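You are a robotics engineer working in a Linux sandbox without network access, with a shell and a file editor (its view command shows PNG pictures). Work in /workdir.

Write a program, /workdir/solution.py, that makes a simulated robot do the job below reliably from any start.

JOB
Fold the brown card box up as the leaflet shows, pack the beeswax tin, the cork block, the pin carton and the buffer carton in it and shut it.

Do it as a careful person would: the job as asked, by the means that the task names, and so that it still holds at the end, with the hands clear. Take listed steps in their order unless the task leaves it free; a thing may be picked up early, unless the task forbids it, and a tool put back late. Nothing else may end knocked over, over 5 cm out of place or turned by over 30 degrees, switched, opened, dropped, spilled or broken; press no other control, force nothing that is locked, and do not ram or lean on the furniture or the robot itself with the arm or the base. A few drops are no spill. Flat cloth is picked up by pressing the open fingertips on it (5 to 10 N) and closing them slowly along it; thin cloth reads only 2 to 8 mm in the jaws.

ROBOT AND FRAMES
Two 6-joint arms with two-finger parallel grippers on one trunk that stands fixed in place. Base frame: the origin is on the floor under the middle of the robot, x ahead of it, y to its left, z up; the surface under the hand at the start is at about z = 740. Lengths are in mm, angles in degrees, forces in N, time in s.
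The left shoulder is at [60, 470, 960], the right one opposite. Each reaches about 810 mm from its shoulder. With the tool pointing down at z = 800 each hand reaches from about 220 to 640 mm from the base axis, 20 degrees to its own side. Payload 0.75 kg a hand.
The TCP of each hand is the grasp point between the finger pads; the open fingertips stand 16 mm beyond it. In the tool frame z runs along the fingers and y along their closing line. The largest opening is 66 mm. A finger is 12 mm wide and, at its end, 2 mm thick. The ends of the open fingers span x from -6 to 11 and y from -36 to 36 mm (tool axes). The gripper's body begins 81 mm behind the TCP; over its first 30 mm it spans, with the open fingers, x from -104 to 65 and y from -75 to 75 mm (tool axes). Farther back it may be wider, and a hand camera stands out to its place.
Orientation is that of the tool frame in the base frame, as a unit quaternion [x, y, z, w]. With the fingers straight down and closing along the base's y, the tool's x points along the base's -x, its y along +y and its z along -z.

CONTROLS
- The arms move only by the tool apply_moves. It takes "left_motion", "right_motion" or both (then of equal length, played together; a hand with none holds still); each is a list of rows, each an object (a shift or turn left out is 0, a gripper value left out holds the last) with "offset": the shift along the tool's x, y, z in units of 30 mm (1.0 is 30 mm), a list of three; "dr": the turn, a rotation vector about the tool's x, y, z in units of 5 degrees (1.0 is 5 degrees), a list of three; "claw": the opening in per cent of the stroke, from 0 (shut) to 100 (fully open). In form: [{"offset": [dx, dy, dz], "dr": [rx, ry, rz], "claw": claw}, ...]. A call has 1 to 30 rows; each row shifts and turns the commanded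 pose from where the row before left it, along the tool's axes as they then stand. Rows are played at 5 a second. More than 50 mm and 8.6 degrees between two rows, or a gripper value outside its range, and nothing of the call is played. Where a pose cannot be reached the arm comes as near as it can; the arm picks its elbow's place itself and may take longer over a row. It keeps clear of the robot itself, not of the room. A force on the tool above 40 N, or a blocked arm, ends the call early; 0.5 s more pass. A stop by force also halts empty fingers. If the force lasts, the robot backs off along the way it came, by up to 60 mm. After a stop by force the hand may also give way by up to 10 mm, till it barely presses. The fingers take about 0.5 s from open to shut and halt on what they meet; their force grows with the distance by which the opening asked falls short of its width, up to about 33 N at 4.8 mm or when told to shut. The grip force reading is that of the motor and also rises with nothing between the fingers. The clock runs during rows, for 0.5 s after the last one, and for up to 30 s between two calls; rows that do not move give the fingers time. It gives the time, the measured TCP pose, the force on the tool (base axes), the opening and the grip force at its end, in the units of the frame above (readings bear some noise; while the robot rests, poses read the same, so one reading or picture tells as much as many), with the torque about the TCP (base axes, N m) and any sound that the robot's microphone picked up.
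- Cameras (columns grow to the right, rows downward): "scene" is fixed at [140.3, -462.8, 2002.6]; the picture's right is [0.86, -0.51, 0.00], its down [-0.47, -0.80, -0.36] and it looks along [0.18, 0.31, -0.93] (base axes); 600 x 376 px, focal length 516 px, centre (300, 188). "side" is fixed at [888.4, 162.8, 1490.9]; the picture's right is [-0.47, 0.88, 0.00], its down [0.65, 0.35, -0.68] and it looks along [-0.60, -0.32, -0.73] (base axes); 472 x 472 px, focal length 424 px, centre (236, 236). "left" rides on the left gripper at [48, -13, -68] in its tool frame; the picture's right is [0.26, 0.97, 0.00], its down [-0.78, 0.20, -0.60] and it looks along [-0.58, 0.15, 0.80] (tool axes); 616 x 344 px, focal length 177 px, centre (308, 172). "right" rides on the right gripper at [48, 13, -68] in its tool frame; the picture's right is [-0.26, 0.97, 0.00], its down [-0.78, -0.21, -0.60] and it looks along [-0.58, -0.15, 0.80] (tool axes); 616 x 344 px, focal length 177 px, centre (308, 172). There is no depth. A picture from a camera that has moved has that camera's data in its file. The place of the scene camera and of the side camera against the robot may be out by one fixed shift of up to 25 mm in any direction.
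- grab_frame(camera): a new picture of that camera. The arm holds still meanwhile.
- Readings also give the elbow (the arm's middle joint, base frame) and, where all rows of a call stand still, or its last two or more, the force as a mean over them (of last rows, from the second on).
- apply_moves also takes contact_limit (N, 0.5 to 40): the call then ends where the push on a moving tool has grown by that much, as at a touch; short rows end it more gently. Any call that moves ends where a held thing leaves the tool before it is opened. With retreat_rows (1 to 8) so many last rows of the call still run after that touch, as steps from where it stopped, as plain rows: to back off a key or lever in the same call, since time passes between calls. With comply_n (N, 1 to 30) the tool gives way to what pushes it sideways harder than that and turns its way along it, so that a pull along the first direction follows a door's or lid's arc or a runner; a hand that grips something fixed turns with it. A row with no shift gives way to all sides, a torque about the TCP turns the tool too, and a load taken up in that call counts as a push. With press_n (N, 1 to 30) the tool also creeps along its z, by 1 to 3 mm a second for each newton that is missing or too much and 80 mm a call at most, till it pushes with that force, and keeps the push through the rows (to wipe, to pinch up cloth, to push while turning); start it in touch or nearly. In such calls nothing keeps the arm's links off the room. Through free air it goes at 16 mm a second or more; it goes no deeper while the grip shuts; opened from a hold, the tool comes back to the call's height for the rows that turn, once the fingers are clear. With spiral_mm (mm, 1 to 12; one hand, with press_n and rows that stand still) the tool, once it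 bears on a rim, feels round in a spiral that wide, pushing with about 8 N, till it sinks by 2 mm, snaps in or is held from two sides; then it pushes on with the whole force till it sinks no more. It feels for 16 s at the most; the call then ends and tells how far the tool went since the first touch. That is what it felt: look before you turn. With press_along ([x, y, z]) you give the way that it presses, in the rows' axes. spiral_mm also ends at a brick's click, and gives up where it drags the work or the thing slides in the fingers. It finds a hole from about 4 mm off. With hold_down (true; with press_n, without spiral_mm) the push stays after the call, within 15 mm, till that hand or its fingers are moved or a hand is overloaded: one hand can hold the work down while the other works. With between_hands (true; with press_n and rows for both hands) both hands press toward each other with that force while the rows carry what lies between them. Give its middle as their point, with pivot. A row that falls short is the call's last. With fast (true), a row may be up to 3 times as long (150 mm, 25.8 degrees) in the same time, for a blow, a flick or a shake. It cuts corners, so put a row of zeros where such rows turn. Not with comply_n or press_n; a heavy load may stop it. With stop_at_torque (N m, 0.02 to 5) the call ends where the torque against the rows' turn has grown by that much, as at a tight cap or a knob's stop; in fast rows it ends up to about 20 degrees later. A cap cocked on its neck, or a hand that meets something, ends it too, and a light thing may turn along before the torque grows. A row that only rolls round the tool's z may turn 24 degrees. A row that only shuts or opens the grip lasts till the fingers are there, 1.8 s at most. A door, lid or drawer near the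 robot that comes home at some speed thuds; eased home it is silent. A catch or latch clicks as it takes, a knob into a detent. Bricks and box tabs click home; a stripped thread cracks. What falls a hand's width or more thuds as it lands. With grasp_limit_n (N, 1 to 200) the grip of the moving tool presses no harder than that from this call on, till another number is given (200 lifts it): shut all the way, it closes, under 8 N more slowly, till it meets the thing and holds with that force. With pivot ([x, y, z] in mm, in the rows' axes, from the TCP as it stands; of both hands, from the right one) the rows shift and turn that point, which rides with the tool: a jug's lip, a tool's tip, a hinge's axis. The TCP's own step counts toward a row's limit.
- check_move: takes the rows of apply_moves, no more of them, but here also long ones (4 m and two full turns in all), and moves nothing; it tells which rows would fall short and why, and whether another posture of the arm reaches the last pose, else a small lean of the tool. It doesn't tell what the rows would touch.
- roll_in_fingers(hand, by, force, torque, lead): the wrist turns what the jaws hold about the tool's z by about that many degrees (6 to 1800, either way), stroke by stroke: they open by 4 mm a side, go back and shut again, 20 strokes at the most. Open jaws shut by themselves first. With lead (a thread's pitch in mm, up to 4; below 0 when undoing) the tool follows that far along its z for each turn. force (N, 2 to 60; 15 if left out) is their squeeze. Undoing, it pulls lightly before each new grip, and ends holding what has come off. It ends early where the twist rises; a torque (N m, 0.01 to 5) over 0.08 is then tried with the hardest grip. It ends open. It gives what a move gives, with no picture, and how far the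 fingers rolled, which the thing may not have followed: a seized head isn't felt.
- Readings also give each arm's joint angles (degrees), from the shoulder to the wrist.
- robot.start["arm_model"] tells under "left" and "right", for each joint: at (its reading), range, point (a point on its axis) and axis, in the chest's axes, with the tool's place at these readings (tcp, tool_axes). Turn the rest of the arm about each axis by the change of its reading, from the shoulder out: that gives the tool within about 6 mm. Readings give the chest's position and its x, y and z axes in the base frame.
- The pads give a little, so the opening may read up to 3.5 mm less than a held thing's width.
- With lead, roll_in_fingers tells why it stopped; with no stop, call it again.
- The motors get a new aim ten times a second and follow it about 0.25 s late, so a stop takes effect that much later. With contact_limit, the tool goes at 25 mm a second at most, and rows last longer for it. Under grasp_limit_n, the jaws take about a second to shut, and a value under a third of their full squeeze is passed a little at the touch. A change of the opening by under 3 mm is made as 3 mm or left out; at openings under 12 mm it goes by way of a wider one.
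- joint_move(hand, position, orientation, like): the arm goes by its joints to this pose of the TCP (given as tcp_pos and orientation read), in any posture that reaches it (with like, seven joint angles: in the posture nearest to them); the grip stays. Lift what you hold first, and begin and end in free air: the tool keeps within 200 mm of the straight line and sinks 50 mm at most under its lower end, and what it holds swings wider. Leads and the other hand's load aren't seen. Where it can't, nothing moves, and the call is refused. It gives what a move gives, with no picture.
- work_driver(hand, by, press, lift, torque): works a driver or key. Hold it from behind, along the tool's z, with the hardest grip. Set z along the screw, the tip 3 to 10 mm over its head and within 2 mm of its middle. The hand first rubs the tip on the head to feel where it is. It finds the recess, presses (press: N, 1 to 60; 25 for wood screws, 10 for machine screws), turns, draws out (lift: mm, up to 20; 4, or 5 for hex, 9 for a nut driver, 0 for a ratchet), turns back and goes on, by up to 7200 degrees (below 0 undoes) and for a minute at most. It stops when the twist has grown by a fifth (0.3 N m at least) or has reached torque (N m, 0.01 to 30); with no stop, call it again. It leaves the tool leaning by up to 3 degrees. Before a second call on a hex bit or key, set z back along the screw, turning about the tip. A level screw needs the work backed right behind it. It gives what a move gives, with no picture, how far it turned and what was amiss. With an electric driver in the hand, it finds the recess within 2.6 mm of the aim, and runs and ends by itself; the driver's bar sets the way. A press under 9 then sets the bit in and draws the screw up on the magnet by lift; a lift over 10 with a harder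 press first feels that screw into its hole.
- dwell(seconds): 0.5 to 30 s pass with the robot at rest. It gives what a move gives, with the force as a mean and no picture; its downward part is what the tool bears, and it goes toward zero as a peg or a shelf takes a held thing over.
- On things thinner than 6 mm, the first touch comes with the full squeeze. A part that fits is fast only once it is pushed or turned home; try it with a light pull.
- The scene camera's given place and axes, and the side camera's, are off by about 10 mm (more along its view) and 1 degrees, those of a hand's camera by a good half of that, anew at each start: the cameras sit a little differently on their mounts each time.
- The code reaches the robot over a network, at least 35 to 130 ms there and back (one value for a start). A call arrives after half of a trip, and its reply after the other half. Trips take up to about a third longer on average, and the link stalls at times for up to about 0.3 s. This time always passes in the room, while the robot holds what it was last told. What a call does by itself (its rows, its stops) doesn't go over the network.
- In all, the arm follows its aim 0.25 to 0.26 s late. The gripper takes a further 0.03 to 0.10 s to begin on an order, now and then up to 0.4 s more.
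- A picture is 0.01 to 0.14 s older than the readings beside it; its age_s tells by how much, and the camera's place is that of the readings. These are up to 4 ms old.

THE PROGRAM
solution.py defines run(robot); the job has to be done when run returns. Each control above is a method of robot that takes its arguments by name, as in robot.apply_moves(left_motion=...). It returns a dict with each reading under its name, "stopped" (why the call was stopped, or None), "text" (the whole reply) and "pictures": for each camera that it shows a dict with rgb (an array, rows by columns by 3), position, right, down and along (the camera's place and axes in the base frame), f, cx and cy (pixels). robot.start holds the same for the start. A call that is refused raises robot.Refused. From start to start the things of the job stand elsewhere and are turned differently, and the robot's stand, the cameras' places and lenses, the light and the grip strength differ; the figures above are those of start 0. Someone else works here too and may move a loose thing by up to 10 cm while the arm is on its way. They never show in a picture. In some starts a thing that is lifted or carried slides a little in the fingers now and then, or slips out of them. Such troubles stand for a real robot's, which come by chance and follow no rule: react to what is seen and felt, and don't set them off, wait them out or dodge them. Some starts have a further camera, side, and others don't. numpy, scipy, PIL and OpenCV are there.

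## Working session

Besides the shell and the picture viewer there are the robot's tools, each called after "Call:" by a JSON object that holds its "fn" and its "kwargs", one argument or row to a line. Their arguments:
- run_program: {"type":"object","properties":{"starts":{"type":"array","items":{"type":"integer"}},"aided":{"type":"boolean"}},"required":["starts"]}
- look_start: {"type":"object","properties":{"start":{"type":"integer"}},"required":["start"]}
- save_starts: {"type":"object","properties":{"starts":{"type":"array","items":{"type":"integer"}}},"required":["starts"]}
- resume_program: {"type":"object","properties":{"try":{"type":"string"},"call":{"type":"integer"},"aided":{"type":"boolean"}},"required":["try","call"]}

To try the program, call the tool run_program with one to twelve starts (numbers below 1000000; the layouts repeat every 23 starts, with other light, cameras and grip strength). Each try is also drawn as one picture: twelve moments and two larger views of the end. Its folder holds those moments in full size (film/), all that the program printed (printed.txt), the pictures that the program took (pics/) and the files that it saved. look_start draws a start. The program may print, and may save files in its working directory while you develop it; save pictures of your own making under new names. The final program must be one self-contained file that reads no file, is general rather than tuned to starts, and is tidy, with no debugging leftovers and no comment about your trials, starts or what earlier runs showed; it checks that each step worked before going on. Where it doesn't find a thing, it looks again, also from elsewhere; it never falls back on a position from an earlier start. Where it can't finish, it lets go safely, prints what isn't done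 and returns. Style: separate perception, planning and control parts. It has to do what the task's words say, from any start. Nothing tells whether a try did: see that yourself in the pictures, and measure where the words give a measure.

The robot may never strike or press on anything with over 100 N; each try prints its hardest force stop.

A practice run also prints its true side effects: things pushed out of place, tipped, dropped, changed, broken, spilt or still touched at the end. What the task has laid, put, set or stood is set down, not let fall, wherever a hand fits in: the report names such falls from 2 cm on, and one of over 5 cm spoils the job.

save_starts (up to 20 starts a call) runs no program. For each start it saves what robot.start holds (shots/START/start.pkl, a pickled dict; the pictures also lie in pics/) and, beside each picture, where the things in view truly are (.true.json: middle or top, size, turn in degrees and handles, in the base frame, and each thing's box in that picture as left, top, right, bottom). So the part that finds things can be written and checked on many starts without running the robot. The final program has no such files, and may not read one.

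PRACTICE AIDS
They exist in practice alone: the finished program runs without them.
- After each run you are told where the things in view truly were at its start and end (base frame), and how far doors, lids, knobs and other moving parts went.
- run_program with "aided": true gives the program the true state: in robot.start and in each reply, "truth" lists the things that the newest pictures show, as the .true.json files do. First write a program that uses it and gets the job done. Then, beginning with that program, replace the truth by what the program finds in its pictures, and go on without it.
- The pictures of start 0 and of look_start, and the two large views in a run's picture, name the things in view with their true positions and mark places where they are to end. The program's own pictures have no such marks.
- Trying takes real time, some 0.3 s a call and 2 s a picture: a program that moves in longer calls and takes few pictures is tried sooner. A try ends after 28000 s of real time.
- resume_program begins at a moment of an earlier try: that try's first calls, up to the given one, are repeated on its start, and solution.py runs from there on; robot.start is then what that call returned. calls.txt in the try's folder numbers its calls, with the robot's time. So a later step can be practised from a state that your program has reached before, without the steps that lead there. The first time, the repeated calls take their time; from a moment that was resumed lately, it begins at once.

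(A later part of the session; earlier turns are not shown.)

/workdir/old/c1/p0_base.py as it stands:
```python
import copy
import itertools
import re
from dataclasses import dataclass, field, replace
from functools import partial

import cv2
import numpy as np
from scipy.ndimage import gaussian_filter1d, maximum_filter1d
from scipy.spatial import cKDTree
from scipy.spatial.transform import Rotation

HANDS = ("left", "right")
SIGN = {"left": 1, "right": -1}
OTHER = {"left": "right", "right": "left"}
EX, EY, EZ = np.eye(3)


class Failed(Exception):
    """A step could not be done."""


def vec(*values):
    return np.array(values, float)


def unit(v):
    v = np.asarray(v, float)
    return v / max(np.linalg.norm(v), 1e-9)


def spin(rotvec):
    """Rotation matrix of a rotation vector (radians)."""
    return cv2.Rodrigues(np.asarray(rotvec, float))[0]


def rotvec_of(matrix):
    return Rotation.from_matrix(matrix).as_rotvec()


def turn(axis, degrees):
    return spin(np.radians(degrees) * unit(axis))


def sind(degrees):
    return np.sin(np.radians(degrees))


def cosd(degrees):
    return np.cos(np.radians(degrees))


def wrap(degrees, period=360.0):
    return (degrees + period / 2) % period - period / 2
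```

```bash
cd /workdir; cat src/p4_plan.py src/p8_job.py
```

```text
from p3_control import *

# ----------------------------------------------------------------------------
# Planning: poses and places. A place is an x, a y and a heading on the table.
# ----------------------------------------------------------------------------

USUAL_SITE = vec(340, -40, 0)


def tool(lean_x, lean_y, closing):
    """Tool axes for fingers that point down, but by some degrees toward +X and +Y."""
    z = unit([np.tan(np.radians(lean_x)), np.tan(np.radians(lean_y)), -1])
    y = unit(closing - z * (z @ closing))
    return np.column_stack([np.cross(y, z), y, z])


def goal_at(place, point, rot, gap=0.0, force=(0, 0, 0), finger=None):
    """A goal given in the frame of a place. With finger, the tip on that side is at the point."""
    frame, point = turn(EZ, place[2]), np.array(point, float)
    if finger is not None:
        point -= np.sign(rot[:, 1] @ finger) * gap / 2 * rot[:, 1]
    return Goal(vec(place[0], place[1], TABLE) + frame @ point, frame @ rot, gap, frame @ np.array(force, float))


def ray(degrees, level=EX):
    """The direction that is so many degrees up from a level one."""
    return cosd(degrees) * level + sind(degrees) * EZ


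def sweep(start, end, step):
    """Values after the start, up to the end, at most a step apart."""
    return np.linspace(start, end, int(abs(end - start) / step) + 2)[1:]


def both(function):
    return {hand: function(hand) for hand in HANDS}


class Room:
    """Where the flat blank can lie without touching anything else on the table."""

    def __init__(self, obstacles):
        self.tree = cKDTree(np.vstack([obstacles[:, :2], [(2000, 0)]]))
        self.outline = np.vstack([np.linspace(start, end, 6) for _, start, end, _ in CUTS])
        self.finger_spots = np.array([(0, 163), (0, -163), (77, 152), (77, -152)])

    def clearance(self, place, points):
        return self.tree.query(points @ turn(EZ, place[2])[:2, :2].T + place[:2])[0].min()

    def site(self):
        """The place for the work: within easy reach, and with room for the fingers."""
        def cost(place):
            tight = max(14 - self.clearance(place, self.outline), 0)
            cramped = max(14 - self.clearance(place, self.finger_spots), 0)
            return tight ** 2 + cramped ** 2 + np.sum(((place - USUAL_SITE) / vec(3, 20, 2)) ** 2)
        return min(map(np.array, itertools.product(range(328, 341, 3), range(-130, 31, 5), range(-6, 7, 2))), key=cost)

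    def way(self, start, end):
        """Places to slide the blank through."""
        def through(middle):
            return np.vstack([np.linspace(start, middle, 5)[1:], np.linspace(middle, end, 5)[1:]])

        def cost(detour):
            places = through((start + end) / 2 + detour)
            return (sum(max(12 - self.clearance(place, self.outline), 0) ** 2 for place in places)
                    + np.sum((detour / vec(20, 20, 8)) ** 2))
        detours = map(np.array, itertools.product((-20, 0, 20), (-30, -15, 0, 15, 30), (-8, 0, 8)))
        return through((start + end) / 2 + min(detours, key=cost))


# ----------------------------------------------------------------------------
# Planning: looking
# ----------------------------------------------------------------------------

SEARCH_SPOTS = (420, 290), (370, 160), (360, 420), (520, 330), (480, 170)   # views that cover a hand's side
TIPPED = {"base": "lid", "lid": "base"}     # with its back wall raised, the box can rest on either


class Lookout:
    """Takes the hands where they see well, and keeps the belief up to date."""

    def __init__(self, rig):
        self.rig = rig
        self.belief = first_belief()
        self.seen = set()       # items whose places are known
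        self.handled = set()    # items that the fingers have been at
        self.last_places = {}   # x and y near which items have been
        self.expect()

    @property
    def place(self):
        return self.belief["box"]

    def angle(self, crease):
        return self.belief[crease][0]

    def accept(self, fit):
        self.belief = fit.belief
        for hand in HANDS:
            self.rig[hand].calibrate(np.radians(self.belief[hand + " joints"]))

    def park(self):
        """Take both arms out of the scene camera's view."""
        self.rig.travel(both(lambda h: Goal(vec(260, SIGN[h] * 680, 1000),
                                            turn(EZ, SIGN[h] * 35) @ tool(0, 0, EY), STROKE)), within=30)

    def hover(self):
        """Take both hands to where their cameras see the whole box."""
        x = self.place[0] + (120 if self.belief.root == "lid" else 20)
        middle = (np.clip(x, 320, 440), np.clip(self.place[1], -130, 30), 0)
        self.rig.travel(both(lambda h: goal_at(middle, (0, SIGN[h] * 140, 175),
                                               tool(0, -15 * SIGN[h], SIGN[h] * EX), STROKE)))
        for hand in HANDS:
            if self.rig[hand].adrift:
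                self.rig.anchor(hand)

    def hand_shots(self):
        return [self.rig.shot(hand) for hand in HANDS]

    def expecting(self, outcome, drift):
        """The belief after an outcome: a place, a root panel or angles of creases."""
        belief = self.belief.shifted()
        belief.loosen("box", drift)
        for name in CREASES:
            belief.loosen(name, drift[2] * (0.35 if self.angle(name) < 8 else 1.5))
        for name, value in outcome.items():
            if name == "root":
                belief.root = value
            else:
                belief.set(name, value, drift if name == "box" else min(3 + abs(value) / 6, 7))
        if belief.latched:
            for name, value in LATCHED.items():
                belief.set(name, value, 1.0)
        return belief

    def expect(self, *outcomes, unsure=(), drift=(4, 4, 2)):
        """Note the outcomes that the next moves may have, and creases that may end at any angle."""
        self.outlook = list(outcomes) or [{}], unsure, vec(*drift)

    def glance(self, *outcomes, drift=(1, 1, 0.5)):
        """Make sure, from where the hands are, that the box has stayed in its place."""
        priors = [self.expecting(outcome, drift) for outcome in outcomes or [{}]]
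        fit = best_fit(priors, self.hand_shots(), ["box"], tries=100, reach=20 + 5 * drift[0])
        if fit.match.support()[0] < GOOD_FIT - 0.05 * bool(outcomes):
            if not outcomes:
                self.expect()
            raise Failed("the box is not where it was")
        self.accept(fit)

    def survey(self, troubled=False):
        """Find the box again, and with it what has come of the last moves."""
        outcomes, unsure, drift = self.outlook
        if troubled:
            outcomes, drift = [outcome for outcome in outcomes if outcome] + [{}], 2 * drift
        priors = [self.expecting(outcome, drift) for outcome in outcomes]
        priors += [self.expecting(outcome | {"root": TIPPED[prior.root]}, drift)
                   for outcome, prior in zip(outcomes, priors) if prior["back wall"][0] > 15]
        self.belief = priors[0]
        self.hover()
        shots = self.hand_shots()
        fit = best_fit(priors, shots, ["box"])
        if fit.match.support()[0] < GOOD_FIT:
            fit = self.search(priors, shots)
        for crease in unsure:
            found = {name: fit.belief[name] for name in ("box", *CREASES)} | {"root": fit.belief.root}
            angles = [found[crease], *range(0, 121, 20)]
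            fit = best_fit([self.expecting(found | {crease: a}, drift) for a in angles], shots, ["box"], tries=100)
        self.accept(fit)
        self.expect()

    def search(self, priors, shots):
        """Look for the box far round where it was expected."""
        def widely(shots):
            return max((find_box(prior, shots, prior["box"], (100, 100, 24)) for prior in priors),
                       key=lambda fit: fit.worth)
        fit = widely(shots)
        if fit.match.support()[0] < GOOD_FIT:
            self.park()
            self.belief = widely([self.rig.shot("scene")]).belief
            self.hover()
            fit = fit_edges(self.expecting({}, (6, 6, 2)), self.hand_shots(), ["box"])
        if fit.match.support()[0] < GOOD_FIT - 0.04:
            raise Failed("the box cannot be made out")
        return fit

    def first_look(self):
        """Find the blank and what stands round it, and where each camera sees its fingertips."""
        self.park()
        scene = self.rig.shot("scene")
        self.accept(find_box(self.belief, [scene], (330, -70, 0), (100, 100, 36)))
        self.hover()
        shots = self.hand_shots()
        self.mind_fingers(shots)
        self.accept(fit_edges(self.expecting({}, (1, 1, 0.5)), shots, ["box"], tries=1500))
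        self.scene = scene

    def mind_fingers(self, shots):
        for shot in shots:
            self.belief.measure(shot.finger_corners, shot.find_finger_corners(self.belief), 2.0)

    def calibrate(self):
        """Look at the blank in the postures of the work, to learn the arms' true angles."""
        middle = (USUAL_SITE[0], np.clip(self.place[1], -55, 55), 0)
        for x, lean_x, lean_y in ((0, 0, 12), (-15, -40, 0), (30, 35, 0)):
            self.rig.travel(both(lambda h: goal_at(middle, (x, SIGN[h] * 115, 75),
                                                   tool(lean_x, -SIGN[h] * lean_y, EY), STROKE)))
            shots = self.hand_shots()
            if lean_x <= 0:
                self.mind_fingers(shots)
            fit = fit_edges(self.belief, shots, ["box"], tries=1000)
            if fit.match.support()[0] >= GOOD_FIT:
                self.accept(fit)

    def spot(self, name, centre=None, half=None):
        """From where its hand is, look for an item in a range of x and y, or else where it was last seen."""
        shot = self.rig.shot(ITEMS[name].hand)
        fit = (find_item(self.belief, shot, name, centre, half, name in self.handled) if half else
               fit_item(self.belief, shot, name, [self.belief[name]]))
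        self.seen.discard(name)
        if fit:
            self.accept(fit)
            self.seen.add(name)
            self.last_places[name] = self.belief[name][:2]

    def locate(self, name):
        """Look for an item from one place after another, unless its place is known."""
        hand, last = ITEMS[name].hand, self.last_places.get(name)
        ranges = [((x, SIGN[hand] * y), (190, 260)) for x, y in SEARCH_SPOTS]
        ranges += [(self.place[:2] + (0, SIGN[hand] * y), (75, 99)) for y in (40, 200)]
        if last is not None:
            ranges[:0] = [(last, (75, 75))]
            ranges[2:2] = [(last + shift, (99, 99)) for shift in ((0, 60), (0, -60))]
        for (x, y), half in ranges:
            if name not in self.seen:
                back, height = (90, 220) if max(half) > 100 else (45, 170)
                goal = goal_at((max(x - back, 265), y, 0), (0, 0, height), tool(15, 0, EY), STROKE)
                self.rig.travel({hand: goal}, within=30)
                self.spot(name, vec(x, y), half)
        if name not in self.seen:
            raise Failed(f"the {name} cannot be found")

    def confirm(self, name, place, held=False):
        """Whether an item shows about at a place over the box. It may have slid along or down between the fingers."""
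        doubts = 4, 5, 0.1 if ITEMS[name].round else 4, 3 if held else 1.5
        box = self.expecting({}, (2, 2, 1))
        priors = [box.having(name, place - (0, along, 0, down), doubts)
                  for along in (0, 13, -13) for down in {0, 9 * held}]
        fit = best_fit(priors, [self.rig.shot(ITEMS[name].hand)], ["box", name], tries=200, reach=24)
        if fit.match.support(list(PANELS))[0] < GOOD_FIT - 0.07:
            raise Failed("the box is not where it was")
        shows = fit.match.support([name])[0] > GOOD_FIT - 0.05
        if shows:
            self.accept(fit)
        return shows
from p7_shut import *

# ----------------------------------------------------------------------------
# The job
# ----------------------------------------------------------------------------


@dataclass
class Step:
    name: str
    action: callable
    done: callable = None       # tells from the belief whether it has worked
    x: float = None             # how far from the robot the box has to be for it
    leeway: float = 1.0         # in that place
    tries: int = 3
    root: str = None            # the panel that the box has to rest on for it


class Job:
    def __init__(self, robot):
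        self.rig = Rig(robot)
        self.eyes = Lookout(self.rig)
        self.folder, self.packer, self.shutter = (kind(self.rig, self.eyes) for kind in (Folder, Packer, Shutter))
        self.room, self.site = None, USUAL_SITE

    def get_ready(self):
        self.eyes.first_look()
        self.room = Room(obstacles(self.eyes.scene.view(self.eyes.belief)))
        self.site = self.room.site()

    def bring_to(self, x, leeway):
        """Move the box to its site, at some distance from the robot."""
        site = vec(x, *self.site[1:])
        for slack, newtons in ((1.0, 6.5), (1.1, 7), (1.3, 8), (1.6, 10), (1.8, 12), (2.0, 0)):
            if (np.abs(self.eyes.place - site) < leeway * slack * vec(8, 12, 4.5)).all():
                return
            if newtons:
                way = self.room.way(self.eyes.place, site)
                sides_up = min(self.eyes.angle(hand + " side") for hand in HANDS) > 70
                self.perform(partial(self.folder.drag, way) if sides_up else partial(self.folder.slide, way, newtons))
        raise Failed("the box does not slide to its site")

    def lay_out(self, step):
        """Get the box where a step needs it, and on the right panel."""
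        for _ in range(4):
            self.bring_to(step.x, step.leeway)
            if step.root in (None, self.eyes.belief.root):
                return
            self.perform(partial(self.folder.set_on, step.root))
        raise Failed(f"the box does not stay on its {step.root}")

    def perform(self, action):
        """Do something to the box, get clear of it if that goes wrong, and see what has come of it."""
        try:
            action()
        except Failed as trouble:
            print("Interrupted:", trouble)
            self.folder.get_clear()
            self.eyes.survey(troubled=True)
        else:
            self.eyes.survey()

    def steps(self):
        """The steps in the leaflet's order."""
        eyes, folder, packer, angle = self.eyes, self.folder, self.packer, self.eyes.angle

        def folded(crease, least):
            return lambda: angle(crease) > least

        def bend():
            return angle("wall top") + angle("inner wall")

        yield Step("find the blank", self.get_ready)
        yield Step("calibrate", eyes.calibrate, x=self.site[0])
        for hand in HANDS:
            yield Step(f"fold the {hand} side up", partial(folder.fold_up, hand, hand + " side", 0, 150),
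                       folded(hand + " side", 81), self.site[0])
        for hand in HANDS:
            yield Step(f"fold the {hand} front ear in", partial(folder.fold_ear, hand, "front", 146),
                       folded(hand + " front ear", 68), 341)
        yield Step("fold the front wall up", folder.raise_front_wall, folded("front wall", 35), 338)
        yield Step("bend the wall top", folder.bend_wall_top, lambda: bend() > 35, 354)
        yield Step("roll the inner wall in", folder.roll_inner_wall,
                   lambda: eyes.belief.latched and self.rig.clicks, 354)
        for hand in HANDS:
            yield Step(f"fold the {hand} back ear in", partial(folder.fold_ear, hand, "back", 148),
                       folded(hand + " back ear", 70), 329)
        yield Step("fold the back wall up", folder.raise_back_wall, folded("back wall", 35), 332)
        for hand in HANDS:
            yield Step(f"fold the {hand} wing in", partial(folder.fold_up, hand, hand + " wing", 174, 155),
                       folded(hand + " wing", 90), 255, root="lid")
        yield Step("fold the flap", folder.fold_flap, folded("flap", 45), 282, root="base")
        for name in ITEMS:
            yield Step(f"pack the {name}", partial(packer.pack, name), lambda: name in packer.stowed,
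                       344, 2 if packer.stowed else 1, tries=6, root="base")
        yield Step("shut the lid", self.shutter.shut, lambda: self.shutter.slope() > 174, 344, 2.5)

    def attempt(self, step):
        for tries in itertools.count():
            if step.done() if step.done else tries:
                return
            if tries == step.tries:
                raise Failed(f"could not {step.name}")
            if step.x:
                self.lay_out(step)
            self.perform(step.action) if step.done else step.action()


def run(robot):
    job = Job(robot)
    steps = job.steps()
    for step in steps:
        try:
            job.attempt(step)
        except (Failed, robot.Refused, np.linalg.LinAlgError) as trouble:
            job.folder.get_clear()
            print(f"Stopped: {trouble}.")
            print("Not done:", "; ".join(left.name for left in (step, *steps)))
            return
        print("Done:", step.name)
    print("The box is folded, packed and shut.")
```

```bash
cd /workdir; cat src/p5_fold.py
```

```text
from p4_plan import *

# ----------------------------------------------------------------------------
# Planning: moves that the steps share
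# ----------------------------------------------------------------------------

SETTING_TIME = 30       # that a fold is held, so that the card takes a set
LEADING, HELPING = "right", "left"


def table(x, points):
    """The values of a table of rows (x, values...) at x."""
    xs, *columns = zip(*points)
    values = [np.interp(x, xs, column) for column in columns]
    return values if len(values) > 1 else values[0]


class Worker:
    """Moves in the frame of the box."""

    def __init__(self, rig, eyes):
        self.rig, self.eyes, self.angle = rig, eyes, eyes.angle

    def goal(self, *args, **options):
        return goal_at(self.eyes.place, *args, **options)

    def along(self, *vector):
        return turn(EZ, self.eyes.place[2]) @ np.ravel(vector)

    def lift(self, *hands, height=90):
        """Stop pushing and go straight up."""
        goals = {hand: self.rig[hand].goal.pushing(0) for hand in hands}
        self.rig.move({h: [g, g.moved(max(TABLE + height - g.tip[2], 0) * EZ)] for h, g in goals.items()})

    def approach(self, goals):
        """Take hands to places above the box, and look at it once more from there."""
        self.rig.travel(goals)
        self.eyes.glance()

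    def hold_down(self, hand, x, y, newtons, meanwhile, lean=0, splay=22, height=CARD):
        """Press the box on the table with shut fingertips, while the other hand gets ready."""
        def spot(z):
            return self.goal((x, SIGN[hand] * y, height + z), tool(lean, -splay * SIGN[hand], EY))
        self.approach({hand: spot(85), OTHER[hand]: meanwhile})
        self.rig.place({hand: spot(8)}, within=4)
        self.rig.move({hand: [spot(0), spot(0).pushing(-newtons * EZ)]}, step=4)

    def pinch(self, goals, gap, above):
        """Come down on upright card from a place above it and shut the fingers on it."""
        self.rig.place({hand: goal.opened(gap).moved(above) for hand, goal in goals.items()})
        self.rig.move({hand: goal.opened(gap) for hand, goal in goals.items()}, step=15)
        self.take_hold(goals)

    def take_hold(self, paths, width=CARD, **options):
        self.rig.move(paths, rest=3, **options)
        if not all(max(width - 5, 0.8) < self.rig[hand].gap < width + 2.5 for hand in paths):
            raise Failed("the fingers have not got their hold")
        for hand in paths:
            self.rig[hand].trail = [self.rig[hand].goal]

    def let_go(self, hands, gap, away):
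        for hand in hands:
            self.rig[hand].trail = []
        goals = {hand: self.rig[hand].goal.pushing(0).opened(gap) for hand in hands}
        self.rig.move({hand: [goal, goal, goal, goal.moved(away)] for hand, goal in goals.items()})

    def get_clear(self):
        """After trouble: take what is held back the way it came, let go, and draw the hands out."""
        rig = self.rig
        trails = {hand: [goal.pushing(0) for goal in reversed(rig[hand].trail)] for hand in HANDS
                  if rig[hand].trail and rig[hand].gap > 0.8}
        with suppress(Failed):
            if trails:
                rig.move(trails, swing=4)
        for hand in sorted(HANDS, key=lambda h: -rig[h].tip[2]):
            arm = rig[hand]
            gap = min(arm.gap + 14, STROKE) if arm.gap > 0.8 else 0
            with suppress(Failed):
                self.let_go([hand], gap, -np.clip(TABLE + 140 - arm.tip[2], 0, 55) * arm.rot[:, 2])
            with suppress(Failed):
                self.lift(hand, height=150)


# ----------------------------------------------------------------------------
# Planning: folding
# ----------------------------------------------------------------------------

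FRONT_HINGE, BACK_HINGE = PANELS["front wall"].hinge, PANELS["back wall"].hinge
SIDE_Y = PANELS["left side"].hinge[1]
WALL, LID, FLAP = 43.2, 112.8, 35.0     # lengths from crease to crease or edge


def on_inner_wall(angles, radius, off):
    """A point off the outer face of the inner wall, and the way into that face."""
    rot, shift = panel_frames(dict(zip(("front wall", "wall top", "inner wall"), angles)))["inner wall"]
    return rot @ vec(PANELS["inner wall"].hinge[0] - radius, SIGN[LEADING] * 40, -off) + shift, rot @ EZ


class Folder(Worker):

    def slide(self, way, newtons):
        """Press evenly on the flat blank with shut fingers and slide it through some places."""
        self.eyes.expect({"box": way[-1]}, {}, drift=(7, 7, 3))
        rig, misses = self.rig, both(lambda h: np.zeros(3))
        x, y = np.clip(355 - self.eyes.place[0], -20, 80), 88 if self.angle("left side") < 10 else 66

        def spot(hand, place):
            return goal_at(place, (x, SIGN[hand] * y, CARD), tool(0, -18 * SIGN[hand], EY)).moved(misses[hand])

        def pressing(hand, start, end):
            shift = spot(hand, end).tip - spot(hand, start).tip
            return spot(hand, end).pushing(newtons * (0.35 * shift / max(np.linalg.norm(shift), 1) - EZ))

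        def yield_to_card(sideways):
            """Aim where the fingertips have met the card, so that neither lifts off or jams against the other."""
            off = both(lambda h: rig[h].tip - rig[h].goal.tip)
            across = unit(rig["left"].tip - rig["right"].tip)
            spread = (off["left"] - off["right"]) @ across / 2
            for hand in HANDS:
                misses[hand] += off[hand] if sideways else off[hand] * EZ + SIGN[hand] * spread * across

        self.approach(both(lambda h: spot(h, self.eyes.place).moved(75 * EZ)))
        rig.place(both(lambda h: spot(h, self.eyes.place).moved(14 * EZ)), within=4)
        for _ in range(2):
            rig.move(both(lambda h: pressing(h, self.eyes.place, self.eyes.place)), step=4)
            yield_to_card(sideways=True)
        for start, end in itertools.pairwise([self.eyes.place, *way]):
            rig.move(both(lambda h: pressing(h, start, end)), step=8, swing=3)
            yield_to_card(sideways=False)
        self.lift(*HANDS)

    def drag(self, way):
        """Hold the box by its sides and draw it over the table through some places."""
        self.eyes.expect({"box": way[-1]}, {}, drift=(5, 5, 3))
        x, slope = (18, self.angle("back wall")) if self.eyes.belief.root == "lid" else (-20, 0)

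        def on_side(hand, place=self.eyes.place):
            point = BACK_HINGE + turn(EY, slope) @ (vec(x, SIGN[hand] * SIDE_Y, 28) - BACK_HINGE)
            return goal_at(place, point, tool(-4, -4 * SIGN[hand], EY))

        self.approach(both(lambda h: on_side(h).opened(30).moved(85 * EZ)))
        self.pinch(both(on_side), 30, 40 * EZ)
        self.rig.move(both(lambda h: [on_side(h, place) for place in way]), step=10, swing=3)
        self.let_go(HANDS, 26, 70 * EZ)

    def fold_up(self, hand, name, x, peak):
        """Fold a panel that lies on the table up and over, with the outer finger."""
        self.eyes.expect(dict.fromkeys(beyond(name), -15) | {name: 0.58 * peak + 2}, unsure=[name])
        rig, arm, holder = self.rig, self.rig[hand], OTHER[hand]
        out, hinge = SIGN[hand] * EY, vec(x, PANELS[name].hinge[1], CARD / 2)
        length = np.abs(PANELS[name].outline[:, 1]).max() - abs(hinge[1])

        def at(angle, radius, lean, force=(0, 0, 0)):
            point = hinge + radius * ray(angle, out) - CARD / 2 * ray(angle + 90, out)
            return self.goal(point, tool(0, -SIGN[hand] * lean, EY), STROKE, force, finger=out)

        def bending(angle, radius):
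            return table(angle, [(0, 0), (10, 110), (45, 150), (160, 170)]) / radius * ray(angle + 90, out)

        def scoop(down, wide):
            """Stand the finger on the table, bring it and the cut edge together and raise that by friction."""
            def on_edge(down, inward):
                return at(0, length, 10, -down * EZ - inward * out)

            def holding(shift, down, outward):
                return spot.moved(self.along(shift * out)).pushing(self.along(outward * out) - down * EZ)

            rig.move({holder: [holding(0, 8, 0), holding(-9, 8, -3)]}, step=3)
            rig.place({hand: on_edge(0, 0).moved(self.along(wide * out + 12 * EZ))}, within=3)
            rig.move({hand: on_edge(down, 0).moved(self.along(wide * out))}, step=3)
            angle = 0
            if arm.tip[2] - arm.goal.tip[2] < 1.8:
                rig.move({hand: [on_edge(down, 0), on_edge(down, 2), on_edge(down, 12)],
                          holder: [holding(-7, 8, 3), holding(2, 8, 4), holding(1, 16, 7)]}, step=3)
                pivot, miss = arm.tip - self.along(length * out), (arm.tip - arm.goal.tip) * [1, 1, 0]
                for start, end in ((0, 24), (24, 40), (40, 50)):
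                    rig.move({hand: [at(a, length, 10, bending(a, length) - 13 * ray(0.8 * a, out)).moved(miss)
                                     for a in sweep(start, end, 4)]}, step=3)
                    level, rise = (arm.tip - pivot) @ self.along(out), (arm.tip - pivot)[2]
                    angle = np.degrees(np.arctan2(rise, level)) if np.hypot(level, rise) > length - 8 else 0
                    if not 0 < angle < 32:
                        break
            rig.move({hand: [at(angle + 10, length + 12, 10), at(25, length + 22, 20)],
                      holder: holding(0, 16, 0)}, step=10)
            return angle > 28

        self.hold_down(holder, x, 39, 16, at(0, length + 8, 10).moved(70 * EZ), splay=27)
        spot = rig[holder].goal
        if self.angle(name) > 14 or any(scoop(*how) for how in ((3, 1.5), (4, 5), (5, 8), (6, 4))):
            radius = length - 9
            rig.move({hand: [at(25, length + 14, 30), at(6, length + 8, 30), at(8, radius, 30)]}, step=6)
            over = [at(a, radius, 30, min(a / 50, 1) * bending(a, radius)) for a in sweep(8, peak, 10)]
            rig.move({hand: over}, step=6)
            rig.wait(SETTING_TIME)
            rig.move({hand: [at(a, radius, 30) for a in sweep(peak, 70, 20)]}, step=12)
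        self.lift(hand, holder)

    def fold_ear(self, hand, end, peak):
        """Pinch an ear from above and turn it in about its crease."""
        s, name, rest = SIGN[hand], f"{hand} {end} ear", 0.58 * peak + 2
        self.eyes.expect({name: rest}, unsure=[name])
        way = -1 if end == "front" else 1
        root, start = vec(way * 58.3, s * SIDE_Y, CARD / 2), self.angle(name)

        def at(angle, side):
            rot = turn(EX, s * (side - 90)) @ turn(EZ, -s * way * angle)
            return self.goal(root + rot @ vec(way * 37, 0, 27.5), rot @ tool(way * 15, 0, way * EY))

        side = self.angle(hand + " side")
        self.hold_down(OTHER[hand], 5 - 15 * way, 48, 16, at(start, side).opened(40).moved(65 * EZ))
        self.pinch({hand: at(start, side)}, 40, 30 * EZ)
        self.rig.move({hand: [at(a, 87) for a in sweep(start, peak, 12)]})
        self.rig.wait(SETTING_TIME)
        self.rig.move({hand: [at(a, 87) for a in sweep(peak, rest + 7, 12)]})
        self.let_go([hand], 26, 60 * EZ)
        self.lift(OTHER[hand])

    def tip_up(self, way, lean, splay, forth, back):
        """Hold both sides and stand the tray on its front or back, so that the wall there is folded up.

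        The courses forth and back give, by the tray's slope, the x of its hinge on the table.
        """
        hinge = BACK_HINGE if way > 0 else FRONT_HINGE
        start = self.goal(hinge, np.eye(3)).tip[0]
        forth = [(8, start), *forth]

        def at(hand, slope, course, press=0, splay=splay):
            tilt = turn(EX, -SIGN[hand] * splay)
            grip = vec(18 * way, SIGN[hand] * SIDE_Y, CARD / 2) + 21 * tilt @ EZ
            rot = turn(EY, way * slope)
            goal = self.goal(hinge + rot @ (grip - hinge), rot @ tilt @ tool(way * lean, 0, EY), force=-press * EZ)
            return goal.moved((table(slope, course) - start) * EX)

        def rising(hand):
            """The hinge goes clear of the table, whose friction would twist the tray in the fingers."""
            return [at(hand, a, forth).moved(min(a / 4, 3) * EZ) for a in sweep(0, 91, 5)] + [at(hand, 91, forth, 8)]

        self.approach(both(lambda h: at(h, 0, forth).opened(36).moved(85 * EZ)))
        self.pinch(both(lambda h: at(h, 0, forth)), 36, 35 * EZ)
        self.rig.move(both(rising), step=12, swing=4)
        drags = [both(lambda h: at(h, 91, forth, 8).moved(way * drag * EX)) for drag in (24, 18, 12, 6, 0)]
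        self.rig.move(next((d for d in drags if all(self.rig[h].strain(d[h]) < 2.4 for h in HANDS)), drags[-1]), step=6)
        self.rig.wait(SETTING_TIME)
        self.rig.move(both(lambda h: [at(h, a, back) for a in sweep(91, back[0][0], 5)]), swing=4)
        ends = both(lambda h: [at(h, back[0][0], back, splay=s) for s in sweep(-3, splay, 2)])
        self.rig.move(both(lambda h: self.rig[h].first_easy(ends[h])), swing=4)
        self.let_go(HANDS, 30, 70 * EZ)

    def raise_front_wall(self):
        back = [(3, 292), (12, 292), (75, 425)]
        raised = {"box": vec(back[0][1] - FRONT_HINGE[0], *self.eyes.place[1:]), "front wall": 48}
        self.eyes.expect(raised, unsure=["front wall"], drift=(7, 7, 3))
        self.tip_up(-1, 32, 12, [(40, 400), (80, 432)], back)

    def raise_back_wall(self):
        """Leaves the box lying on its lid."""
        back = [(46, 316), (54, 290), (65, 262), (78, 234), (90, 222)]
        raised = {"box": vec(back[0][1] - BACK_HINGE[0], *self.eyes.place[1:]), "back wall": 45}
        self.eyes.expect(raised | {"root": "lid"}, unsure=["back wall"], drift=(7, 7, 3))
        self.tip_up(1, 47, 3, [(20, 380), (46, 305), *back[2:]], back)

    def across_wall(self, point, lean, gap, force=(0, 0, 0), finger=None, aside=10):
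        s = SIGN[LEADING]
        return self.goal(point, turn(EY, -lean) @ tool(0, -aside * s, s * EX), gap, force, finger=finger)

    def bend_wall_top(self):
        """Pinch the inner wall and bend it in. A push down along the wall makes the lower crease give."""
        self.eyes.expect({"front wall": 50, "wall top": 44, "inner wall": 2}, {}, unsure=["front wall"])
        wall, bend = self.angle("front wall"), self.angle("wall top") + self.angle("inner wall")

        def holding(wall, bend, push=0, pull=0, gap=0):
            point = on_inner_wall((wall, bend, 0), 17, -CARD / 2)[0]
            force = -push * ray(180 - wall) - pull * ray(90 - wall)
            return self.across_wall(point, 90 - wall - bend, gap, force, aside=20)

        def behind_edge():
            edge = on_inner_wall((wall, bend, 0), 39.4, 0)[0]
            return self.across_wall(edge - vec(10, 0, 14), -14, STROKE, finger=-EX, aside=20)

        self.hold_down(HELPING, 38, 62, 20, behind_edge().moved(vec(15, 0, 70)), lean=-14, splay=25)
        self.rig.place({LEADING: [behind_edge().moved(vec(6, 0, 35)), behind_edge()]})
        self.rig.move({LEADING: holding(80, bend, gap=STROKE)}, step=8, swing=4)
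        self.take_hold({LEADING: [holding(80, bend, gap=gap) for gap in (50, 35, 20, 0)]})
        course = [(84, 8, 8, 0), (84, 16, 16, 0), (83, 30, 16, 0), (81, 46, 15, 1),
                  (75, 64, 12, 3), (62, 79, 9, 5), (52, 89, 7, 5)]
        self.rig.move({LEADING: [holding(*stage) for stage in course if stage[1] > bend]}, step=6, swing=3)
        self.rig.wait(SETTING_TIME)
        self.rig.move({LEADING: [holding(50, 72), holding(50, 56)]}, swing=4)
        self.let_go([LEADING], 30, 50 * self.along(ray(70)))
        self.lift(LEADING, HELPING, height=110)

    def roll_inner_wall(self):
        """Roll the inner wall over the ears with the inner finger and squeeze it till its tabs click."""
        self.eyes.expect(LATCHED, {"front wall": 53, "wall top": 56, "inner wall": 56},
                         {"wall top": 55, "inner wall": 15})
        rig, clicks = self.rig, self.rig.clicks
        start = self.angle("front wall"), self.angle("wall top"), self.angle("inner wall")

        def rolling(angles, lean, newtons=0, off=0):
            point, inward = on_inner_wall(angles, 31, off)
            clear = table(angles[0], [(70, 12), (88, 3)])
            gap = (point[0] - (FRONT_HINGE[0] - WALL * cosd(angles[0]) - clear)) / cosd(lean)
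            return self.across_wall(point, lean, np.clip(gap, 0, STROKE), newtons * inward, EX)

        def tucking(x, z, lean=0):
            gap = (x + 63) / cosd(lean) if x > -56 else 0
            return self.across_wall((x, SIGN[LEADING] * 40, z), lean, gap, (4, 0, 0), EX)

        def behind(x, z, lean, gap):
            return self.across_wall((x, SIGN[LEADING] * 40, z), lean, gap, finger=-EX)

        course = [((62, 58, 0), 6, 1), ((74, 70, 2), 11, 2), ((84, 82, 4), 15, 3), ((88, 88, 12), 14, 6),
                  ((89, 90, 36), 8, 6), ((90, 86, 64), 3, 4)]
        path = [rolling(start, 4, off=14), rolling(start, 4)] + [rolling(*s) for s in course if sum(s[0]) > sum(start)]
        if sum(start[1:]) > 85:     # it lies over the ears already, and the outer finger has to raise the wall
            path = [behind(-100, 60, 6, STROKE), behind(-100, 28, 6, STROKE), behind(-65, 36, 14, STROKE),
                    behind(-65, 36, 14, 38), path[-1]]
        self.hold_down(HELPING, 24, 56, 20, path[0].moved(45 * EZ), lean=-10, splay=24)
        rig.place({LEADING: path[0]}, within=4)
        for goal in path[1:]:
            rig.move({LEADING: goal}, step=5)
        rig.move({LEADING: [tucking(-44, 16), tucking(-52, 18), tucking(-58, 19, 8)]}, step=4, swing=3, rest=2)
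        for lean in (-15, 10, -18, 12, *4 * (-20, 14), -22):
            if rig.clicks < clicks + 2:
                rig.move({LEADING: tucking(-58, 20, lean)}, swing=3, rest=2)
        self.let_go([LEADING], 40, 8 * EZ)
        rig.move({LEADING: self.across_wall((-58, SIGN[LEADING] * 40, 45), 0, 40)})
        self.lift(LEADING, HELPING, height=110)

    def set_on(self, root):
        """Press the base or the lid down on the table, so that the other one rises off it."""
        self.eyes.expect({"root": root}, drift=(8, 8, 4))
        hand, (way, radius) = "left" if self.eyes.place[1] > 0 else "right", (-1, 62) if root == "base" else (1, 90)
        s, start = SIGN[hand], self.angle("back wall")

        def at(slope, off, push=0):
            point = BACK_HINGE + s * 30 * EY + radius * ray(slope, way * EX) + off * ray(slope + 90, way * EX)
            return self.goal(point, tool(way * (18 + slope / 3), -15 * s, EY), force=-push * EZ)

        self.approach({hand: at(start, 20).moved(90 * ray(125, way * EX))})
        self.rig.move({hand: at(start, 12)})
        self.rig.move({hand: [at(a, 1.5) for a in sweep(start, 0, 5)] + [at(0, 1.5, 4)]}, step=5)
        self.lift(hand)

    def fold_flap(self):
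        """Raise the lid till its flap can be pinched, and turn the flap in."""
        self.eyes.expect({"flap": 62}, unsure=["flap"])
        rig, s, start = self.rig, SIGN[LEADING], self.angle("back wall")
        hinge, peak = BACK_HINGE + s * 50 * EY, 106

        def along_flap(slope):
            return turn(EY, 90 - slope) @ tool(0, -15 * s, s * EX)

        def behind(slope, radius, off, gap=STROKE):
            point = hinge + radius * ray(slope) + off * ray(slope - 90)
            return self.goal(point, along_flap(table(slope, [(start, 90), (72, 73)])), gap, finger=EX)

        def holding(slope, flap):
            point = hinge + (WALL + LID) * ray(slope) + 8 * ray(slope + flap)
            return self.goal(point, along_flap(slope + flap))

        def edge(x, z):
            return behind(start, WALL + LID + FLAP, 0).moved(vec(x, 0, z))

        self.hold_down(HELPING, -58, 62, 12, edge(0, 45), lean=-4, splay=15, height=47.7)
        rig.place({LEADING: [edge(18, 20), edge(18, -30)]}, within=6)
        rig.move({LEADING: [behind(a, 164, 2) for a in sweep(start, 72, 6)]}, step=12)
        self.take_hold({LEADING: [behind(72, 164, 2, gap) for gap in (50, 35, 20, 4)] + [behind(72, 164, 0, 0)]})
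        rig.move({LEADING: [holding(table(a, [(0, 72), (70, start)]), a) for a in sweep(0, peak, 8)]}, swing=4)
        rig.wait(SETTING_TIME)
        rig.move({LEADING: [holding(start, a) for a in sweep(peak, 65, 10)]})
        self.let_go([LEADING], 30, 60 * self.along(ray(start + 65)))
        self.lift(HELPING)
```

```bash
cd /workdir; cat src/p0_base.py src/p3_control.py
```

```text
import copy
import itertools
import re
from contextlib import suppress
from dataclasses import dataclass, field, replace
from functools import partial

import cv2
import numpy as np
from scipy.ndimage import gaussian_filter1d, maximum_filter1d
from scipy.spatial import cKDTree
from scipy.spatial.transform import Rotation

HANDS = ("left", "right")
SIGN = {"left": 1, "right": -1}
OTHER = {"left": "right", "right": "left"}
EX, EY, EZ = np.eye(3)


class Failed(Exception):
    """A step could not be done."""


def vec(*values):
    return np.array(values, float)


def unit(v):
    v = np.asarray(v, float)
    return v / max(np.linalg.norm(v), 1e-9)


def spin(rotvec):
    """Rotation matrix of a rotation vector (radians)."""
    return cv2.Rodrigues(np.asarray(rotvec, float))[0]


def rotvec_of(matrix):
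    return Rotation.from_matrix(matrix).as_rotvec()


def turn(axis, degrees):
    return spin(np.radians(degrees) * unit(axis))


def sind(degrees):
    return np.sin(np.radians(degrees))


def cosd(degrees):
    return np.cos(np.radians(degrees))


def wrap(degrees, period=360.0):
    return (degrees + period / 2) % period - period / 2
from p2_see import *

# ----------------------------------------------------------------------------
# Control
# ----------------------------------------------------------------------------

STIFFNESS = vec(66, 300, 250, 50, 50, 20)                   # N m / rad
FRICTION = np.radians([0.10, 0.10, 0.42, 0.15, 0.24, 0.17])  # lag of a moving joint
SAG = np.radians([0.0, 0.05, 0.45, 0.0, 0.0, 0.0])          # rest beyond the command
FRICTION_BY_REACH = np.radians([0, 1.55, 0, 0, 0, 0]) / 1000  # more of both for each mm
SAG_BY_REACH = np.radians([0, 2.1, 0, 0, 0, 0]) / 1000
WRIST = 216.0               # behind the fingertips
LONGEST_STRETCH = 590.0     # from the shoulder to the wrist


@dataclass
class Goal:
    """Where the middle between the fingertips is to be, and how it is to push."""
    tip: np.ndarray
    rot: np.ndarray
    gap: float = 0.0
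    force: np.ndarray = field(default_factory=lambda: np.zeros(3))

    def moved(self, shift):
        return replace(self, tip=self.tip + shift)

    def pushing(self, force):
        return replace(self, force=force * np.ones(3))

    def opened(self, gap):
        return replace(self, gap=gap)

    def turn_from(self, other):
        return np.degrees(np.linalg.norm(rotvec_of(self.rot @ other.rot.T)))

    def toward(self, other, part):
        swing = rotvec_of(other.rot @ self.rot.T)
        return Goal(self.tip + part * (other.tip - self.tip), spin(part * swing) @ self.rot,
                    self.gap + part * (other.gap - self.gap),
                    self.force + part * (other.force - self.force))


class Arm:
    """One soft arm: turns goals into rows, allowing for sag, friction and give."""

    def __init__(self, hand, reading):
        self.hand = hand
        self.chain = Chain(reading["arm_model"][hand], np.array(reading["chest position"]))
        self.offsets = np.zeros(6)  # true joint angles less those read
        self.sag = SAG.copy()
        self.slip = np.zeros(6)     # the way each joint last moved, -1 to 1
        self.trail = []             # goals passed since the fingers took hold of something
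        self.read(reading)
        self.restart()

    def read(self, reading):
        rot = Rotation.from_quat(reading[self.hand + "_orientation"]).as_matrix()
        tip = np.array(reading[self.hand + "_tcp_pos"]) + TIP * rot[:, 2]
        near = np.radians(np.array(reading[self.hand + "_joint angles"])[JOINTS])
        self.q = self.chain.inverse(tip, rot, near)[0]
        self.tip, self.rot = self.pose(self.q)
        self.gap = reading[self.hand + "_grip_width"]
        self.push = -np.array(reading[self.hand + "_wrist_force"])

    def restart(self):
        """Take the pose as read for the command, as the robot does after a stop."""
        self.command = self.tcp_at(self.q - self.droop(self.q))
        self.adrift = True
        self.aim = self.q.copy()
        self.goal = Goal(self.tip, self.rot, self.gap if self.gap > 3.5 else 0.0)

    def calibrate(self, offsets):
        self.offsets = offsets
        self.tip, self.rot = self.pose(self.q)
        self.goal = Goal(*self.pose(self.aim), self.goal.gap, self.goal.force)

    def pose(self, q):
        return self.chain.forward(q + self.offsets)[:2]

    def tcp_at(self, q):
        tip, rot, _ = self.chain.forward(q)
        return tip - TIP * rot[:, 2], rot

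    def joints_for(self, goal, near=None):
        solve = self.chain.posture if near is None else partial(self.chain.inverse, q=near + self.offsets)
        q, miss = solve(goal.tip, goal.rot)
        if miss > 3:
            raise Failed(f"the {self.hand} hand cannot reach {np.round(goal.tip)}")
        return q - self.offsets

    def glide(self, *goals, straight=False):
        """Goals through the given ones, with even turns of the joints or with the tip going straight."""
        path, q, last = [], self.aim, self.goal
        for goal in goals:
            end = self.joints_for(goal)
            count = int(np.degrees(np.abs(end - q).max()) / 6) + 1
            for part in np.arange(1, count + 1) / count:
                (tip, rot), direct = self.pose(q + part * (end - q)), last.toward(goal, part)
                path.append(Goal(direct.tip if straight else tip, rot, direct.gap))
            q, last = end, goal
        return path

    def strain(self, goal):
        """How awkward a pose is: 0 if easy, and over 1 near the end of the arm's reach or of a joint."""
        q, miss = self.chain.posture(goal.tip, goal.rot)
        margin = np.degrees(np.minimum(q - self.chain.limits[:, 0], self.chain.limits[:, 1] - q).min())
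        stretch = np.linalg.norm(goal.tip - WRIST * goal.rot[:, 2] - self.chain.points[1])
        return miss + max(20 - margin, 0) / 12 + max(stretch - LONGEST_STRETCH + 40, 0) / 40

    def wrist_bend(self, goal):
        """How far the wrist stays from straight, where it would have to spin, as the hand rises from a pose."""
        roll, bend = self.chain.posture(goal.tip, goal.rot)[0][3:5]
        return np.degrees(np.hypot(max(bend * np.cos(roll), 0), bend * np.sin(roll)))

    def first_easy(self, goals):
        """The first of some goals that is within safe reach, or else the last."""
        return next((goal for goal in goals if self.strain(goal) < 2.4), goals[-1])

    def steps(self, goal, step, swing):
        return int(np.ceil(max(np.linalg.norm(goal.tip - self.goal.tip) / step, goal.turn_from(self.goal) / swing,
                               np.linalg.norm(goal.force - self.goal.force) / 6, 1e-3)))

    def command_for(self, goal):
        """Command that brings the arm on to a goal close to the last one."""
        q = self.joints_for(goal, self.aim)
        lever = self.chain.forward(q)[2][:3].T / 1000 / STIFFNESS[:, None]
        motion = q - self.aim + 0.3 * lever @ (goal.force - self.goal.force)
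        self.slip = np.clip(self.slip + motion / np.radians(0.08), -1, 1)
        self.aim, self.goal = q, goal
        lag = (FRICTION + self.reach(q) * FRICTION_BY_REACH) * self.slip
        return self.tcp_at(q - self.droop(q) + lag + lever @ goal.force)

    def reach(self, q):
        """Lever of the gripper's weight about the shoulder."""
        _, rot, jac = self.chain.forward(q)
        return abs(jac[2, 1] - np.cross(jac[3:, 1], 130 * rot[:, 2])[2])

    def droop(self, q):
        return self.sag + self.reach(q) * SAG_BY_REACH

    def way_to(self, command):
        """Shift and turn, in the units of a row, from the last command to this one."""
        position, rot = self.command
        return (rot.T @ (command[0] - position) / 30,
                np.degrees(rotvec_of(rot.T @ command[1])) / 5)

    def row(self, command, part, gap):
        """A row that goes the given part of the way to a command."""
        offset, swing = (np.round(part * v, 2) for v in self.way_to(command))
        position, rot = self.command
        self.command = position + rot @ offset * 30, rot @ spin(np.radians(swing * 5))
        return {"offset": offset.tolist(), "dr": swing.tolist(),
                "claw": float(np.clip(100 * gap / STROKE, 0, 100))}

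    def learn_sag(self, again):
        """In free air, what is left of the miss is sag. A joint that has gone too far stays put, so it tells once."""
        miss = self.q - self.aim
        self.sag += 0.6 * miss * (miss * self.slip < 0 if again else 1)


class Rig:
    """Both arms and the cameras. Paths are goals, or lists of them, by hand."""

    def __init__(self, robot):
        self.robot = robot
        self.reading = robot.start
        self.arms = {hand: Arm(hand, robot.start) for hand in HANDS}
        self.clicks = 0

    def __getitem__(self, hand):
        return self.arms[hand]

    def take(self, reading):
        self.reading = reading
        self.clicks += sum(line.count("click") for line in reading["text"].split("\n") if "heard" in line)
        for arm in self.arms.values():
            arm.read(reading)

    def shot(self, camera):
        picture = self.robot.grab_frame(camera=camera)["pictures"][camera]
        if camera in HANDS:
            return Shot(camera, picture, self[camera].chain, self[camera].q)
        return Shot(camera, picture)

    def wait(self, seconds):
        self.take(self.robot.dwell(seconds=seconds))

    def anchor(self, hand):
        """In free air, make the robot's command a known one again."""
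        arm = self[hand]
        command = arm.tcp_at(arm.aim - arm.droop(arm.aim) + arm.sag - SAG)
        try:
            self.take(self.robot.joint_move(
                hand=hand, position=command[0].tolist(),
                orientation=Rotation.from_matrix(command[1]).as_quat().tolist(),
                like=np.insert(np.degrees(arm.aim), 2, 0.0).tolist()))
        except self.robot.Refused:
            return
        arm.command, arm.sag, arm.adrift = command, SAG.copy(), False

    def move(self, paths, step=35.0, swing=6.5, rest=0, carrying=False, **options):
        """Play paths in rows of at most so many mm and degrees, and rest for some rows."""
        paths = {h: p if isinstance(p, list) else [p] for h, p in paths.items()}
        stages = [{hand: path[min(i, len(path) - 1)] for hand, path in paths.items()}
                  for i in range(max(map(len, paths.values())))]
        for _ in range(5):
            held = {hand: arm.goal for hand, arm in self.arms.items() if arm.goal.force.any()}
            left, why = self.play(stages, step, swing, rest, options)
            for hand in paths:
                if self[hand].trail:
                    self[hand].trail += [stage[hand] for stage in stages[:len(stages) - len(left)]]
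            if not left:
                return
            if carrying or "left the tool" not in why:
                break
            stages = [{**held, **stage} for stage in left]
        raise Failed(why)

    def play(self, stages, step, swing, rest, options):
        """Gives the stages that a stop has left unplayed, and its reason."""
        rows, stage_of_row = {hand: [] for hand in stages[0]}, []
        arms = {hand: copy.copy(self[hand]) for hand in rows}
        for i, ends in enumerate(stages + rest * stages[-1:]):
            starts = {hand: arms[hand].goal for hand in ends}
            count = max(arms[hand].steps(end, step, swing) for hand, end in ends.items())
            for k in range(1, count + 1):
                added = add_rows(rows, arms, {h: starts[h].toward(ends[h], k / count) for h in ends})
                stage_of_row += added * [min(i, len(stages) - 1)]
        for hand, arm in arms.items():
            vars(self[hand]).update(vars(arm))
        for i in range(0, len(stage_of_row), 30):
            self.take(self.robot.apply_moves(**{hand + "_motion": rows[hand][i:i + 30] for hand in rows}, **options))
            text = self.reading["text"]
            if self.reading["stopped"] or "out of reach" in text:
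                for arm in self.arms.values():
                    arm.restart()
                row = re.search(r"row (\d+)", text)
                return (stages[stage_of_row[i + (int(row[1]) - 1 if row else 0)]:],
                        self.reading["stopped"] or "a pose was out of reach")
        return [], None

    def place(self, paths, within=2.5, **options):
        """Move through free air and settle on the last goal."""
        self.move(paths, **options)
        for tries in range(3):
            for hand in paths:
                self[hand].learn_sag(again=tries > 0)
            paths = {h: self[h].goal for h in paths if np.linalg.norm(self[h].tip - self[h].goal.tip) > within}
            if tries == 2 or not paths:
                break
            self.move(paths, **options)

    def travel(self, goals, straight=False, **options):
        """Glide through free air; a hand's goal may be a list of goals to pass."""
        self.place({hand: self[hand].glide(*(goal if isinstance(goal, list) else [goal]), straight=straight)
                    for hand, goal in goals.items()}, **{"within": 8.0, **options})


def add_rows(rows, arms, goals):
    """Add as many rows as it takes to command the goals."""
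    ends = {hand: arms[hand].command_for(goal) for hand, goal in goals.items()}
    longest = max(np.linalg.norm(v) for hand in goals for v in arms[hand].way_to(ends[hand]))
    count = int(longest / 1.6) + 1
    for left in range(count, 0, -1):
        for hand, end in ends.items():
            rows[hand].append(arms[hand].row(end, 1 / left, goals[hand].gap))
    return count
```

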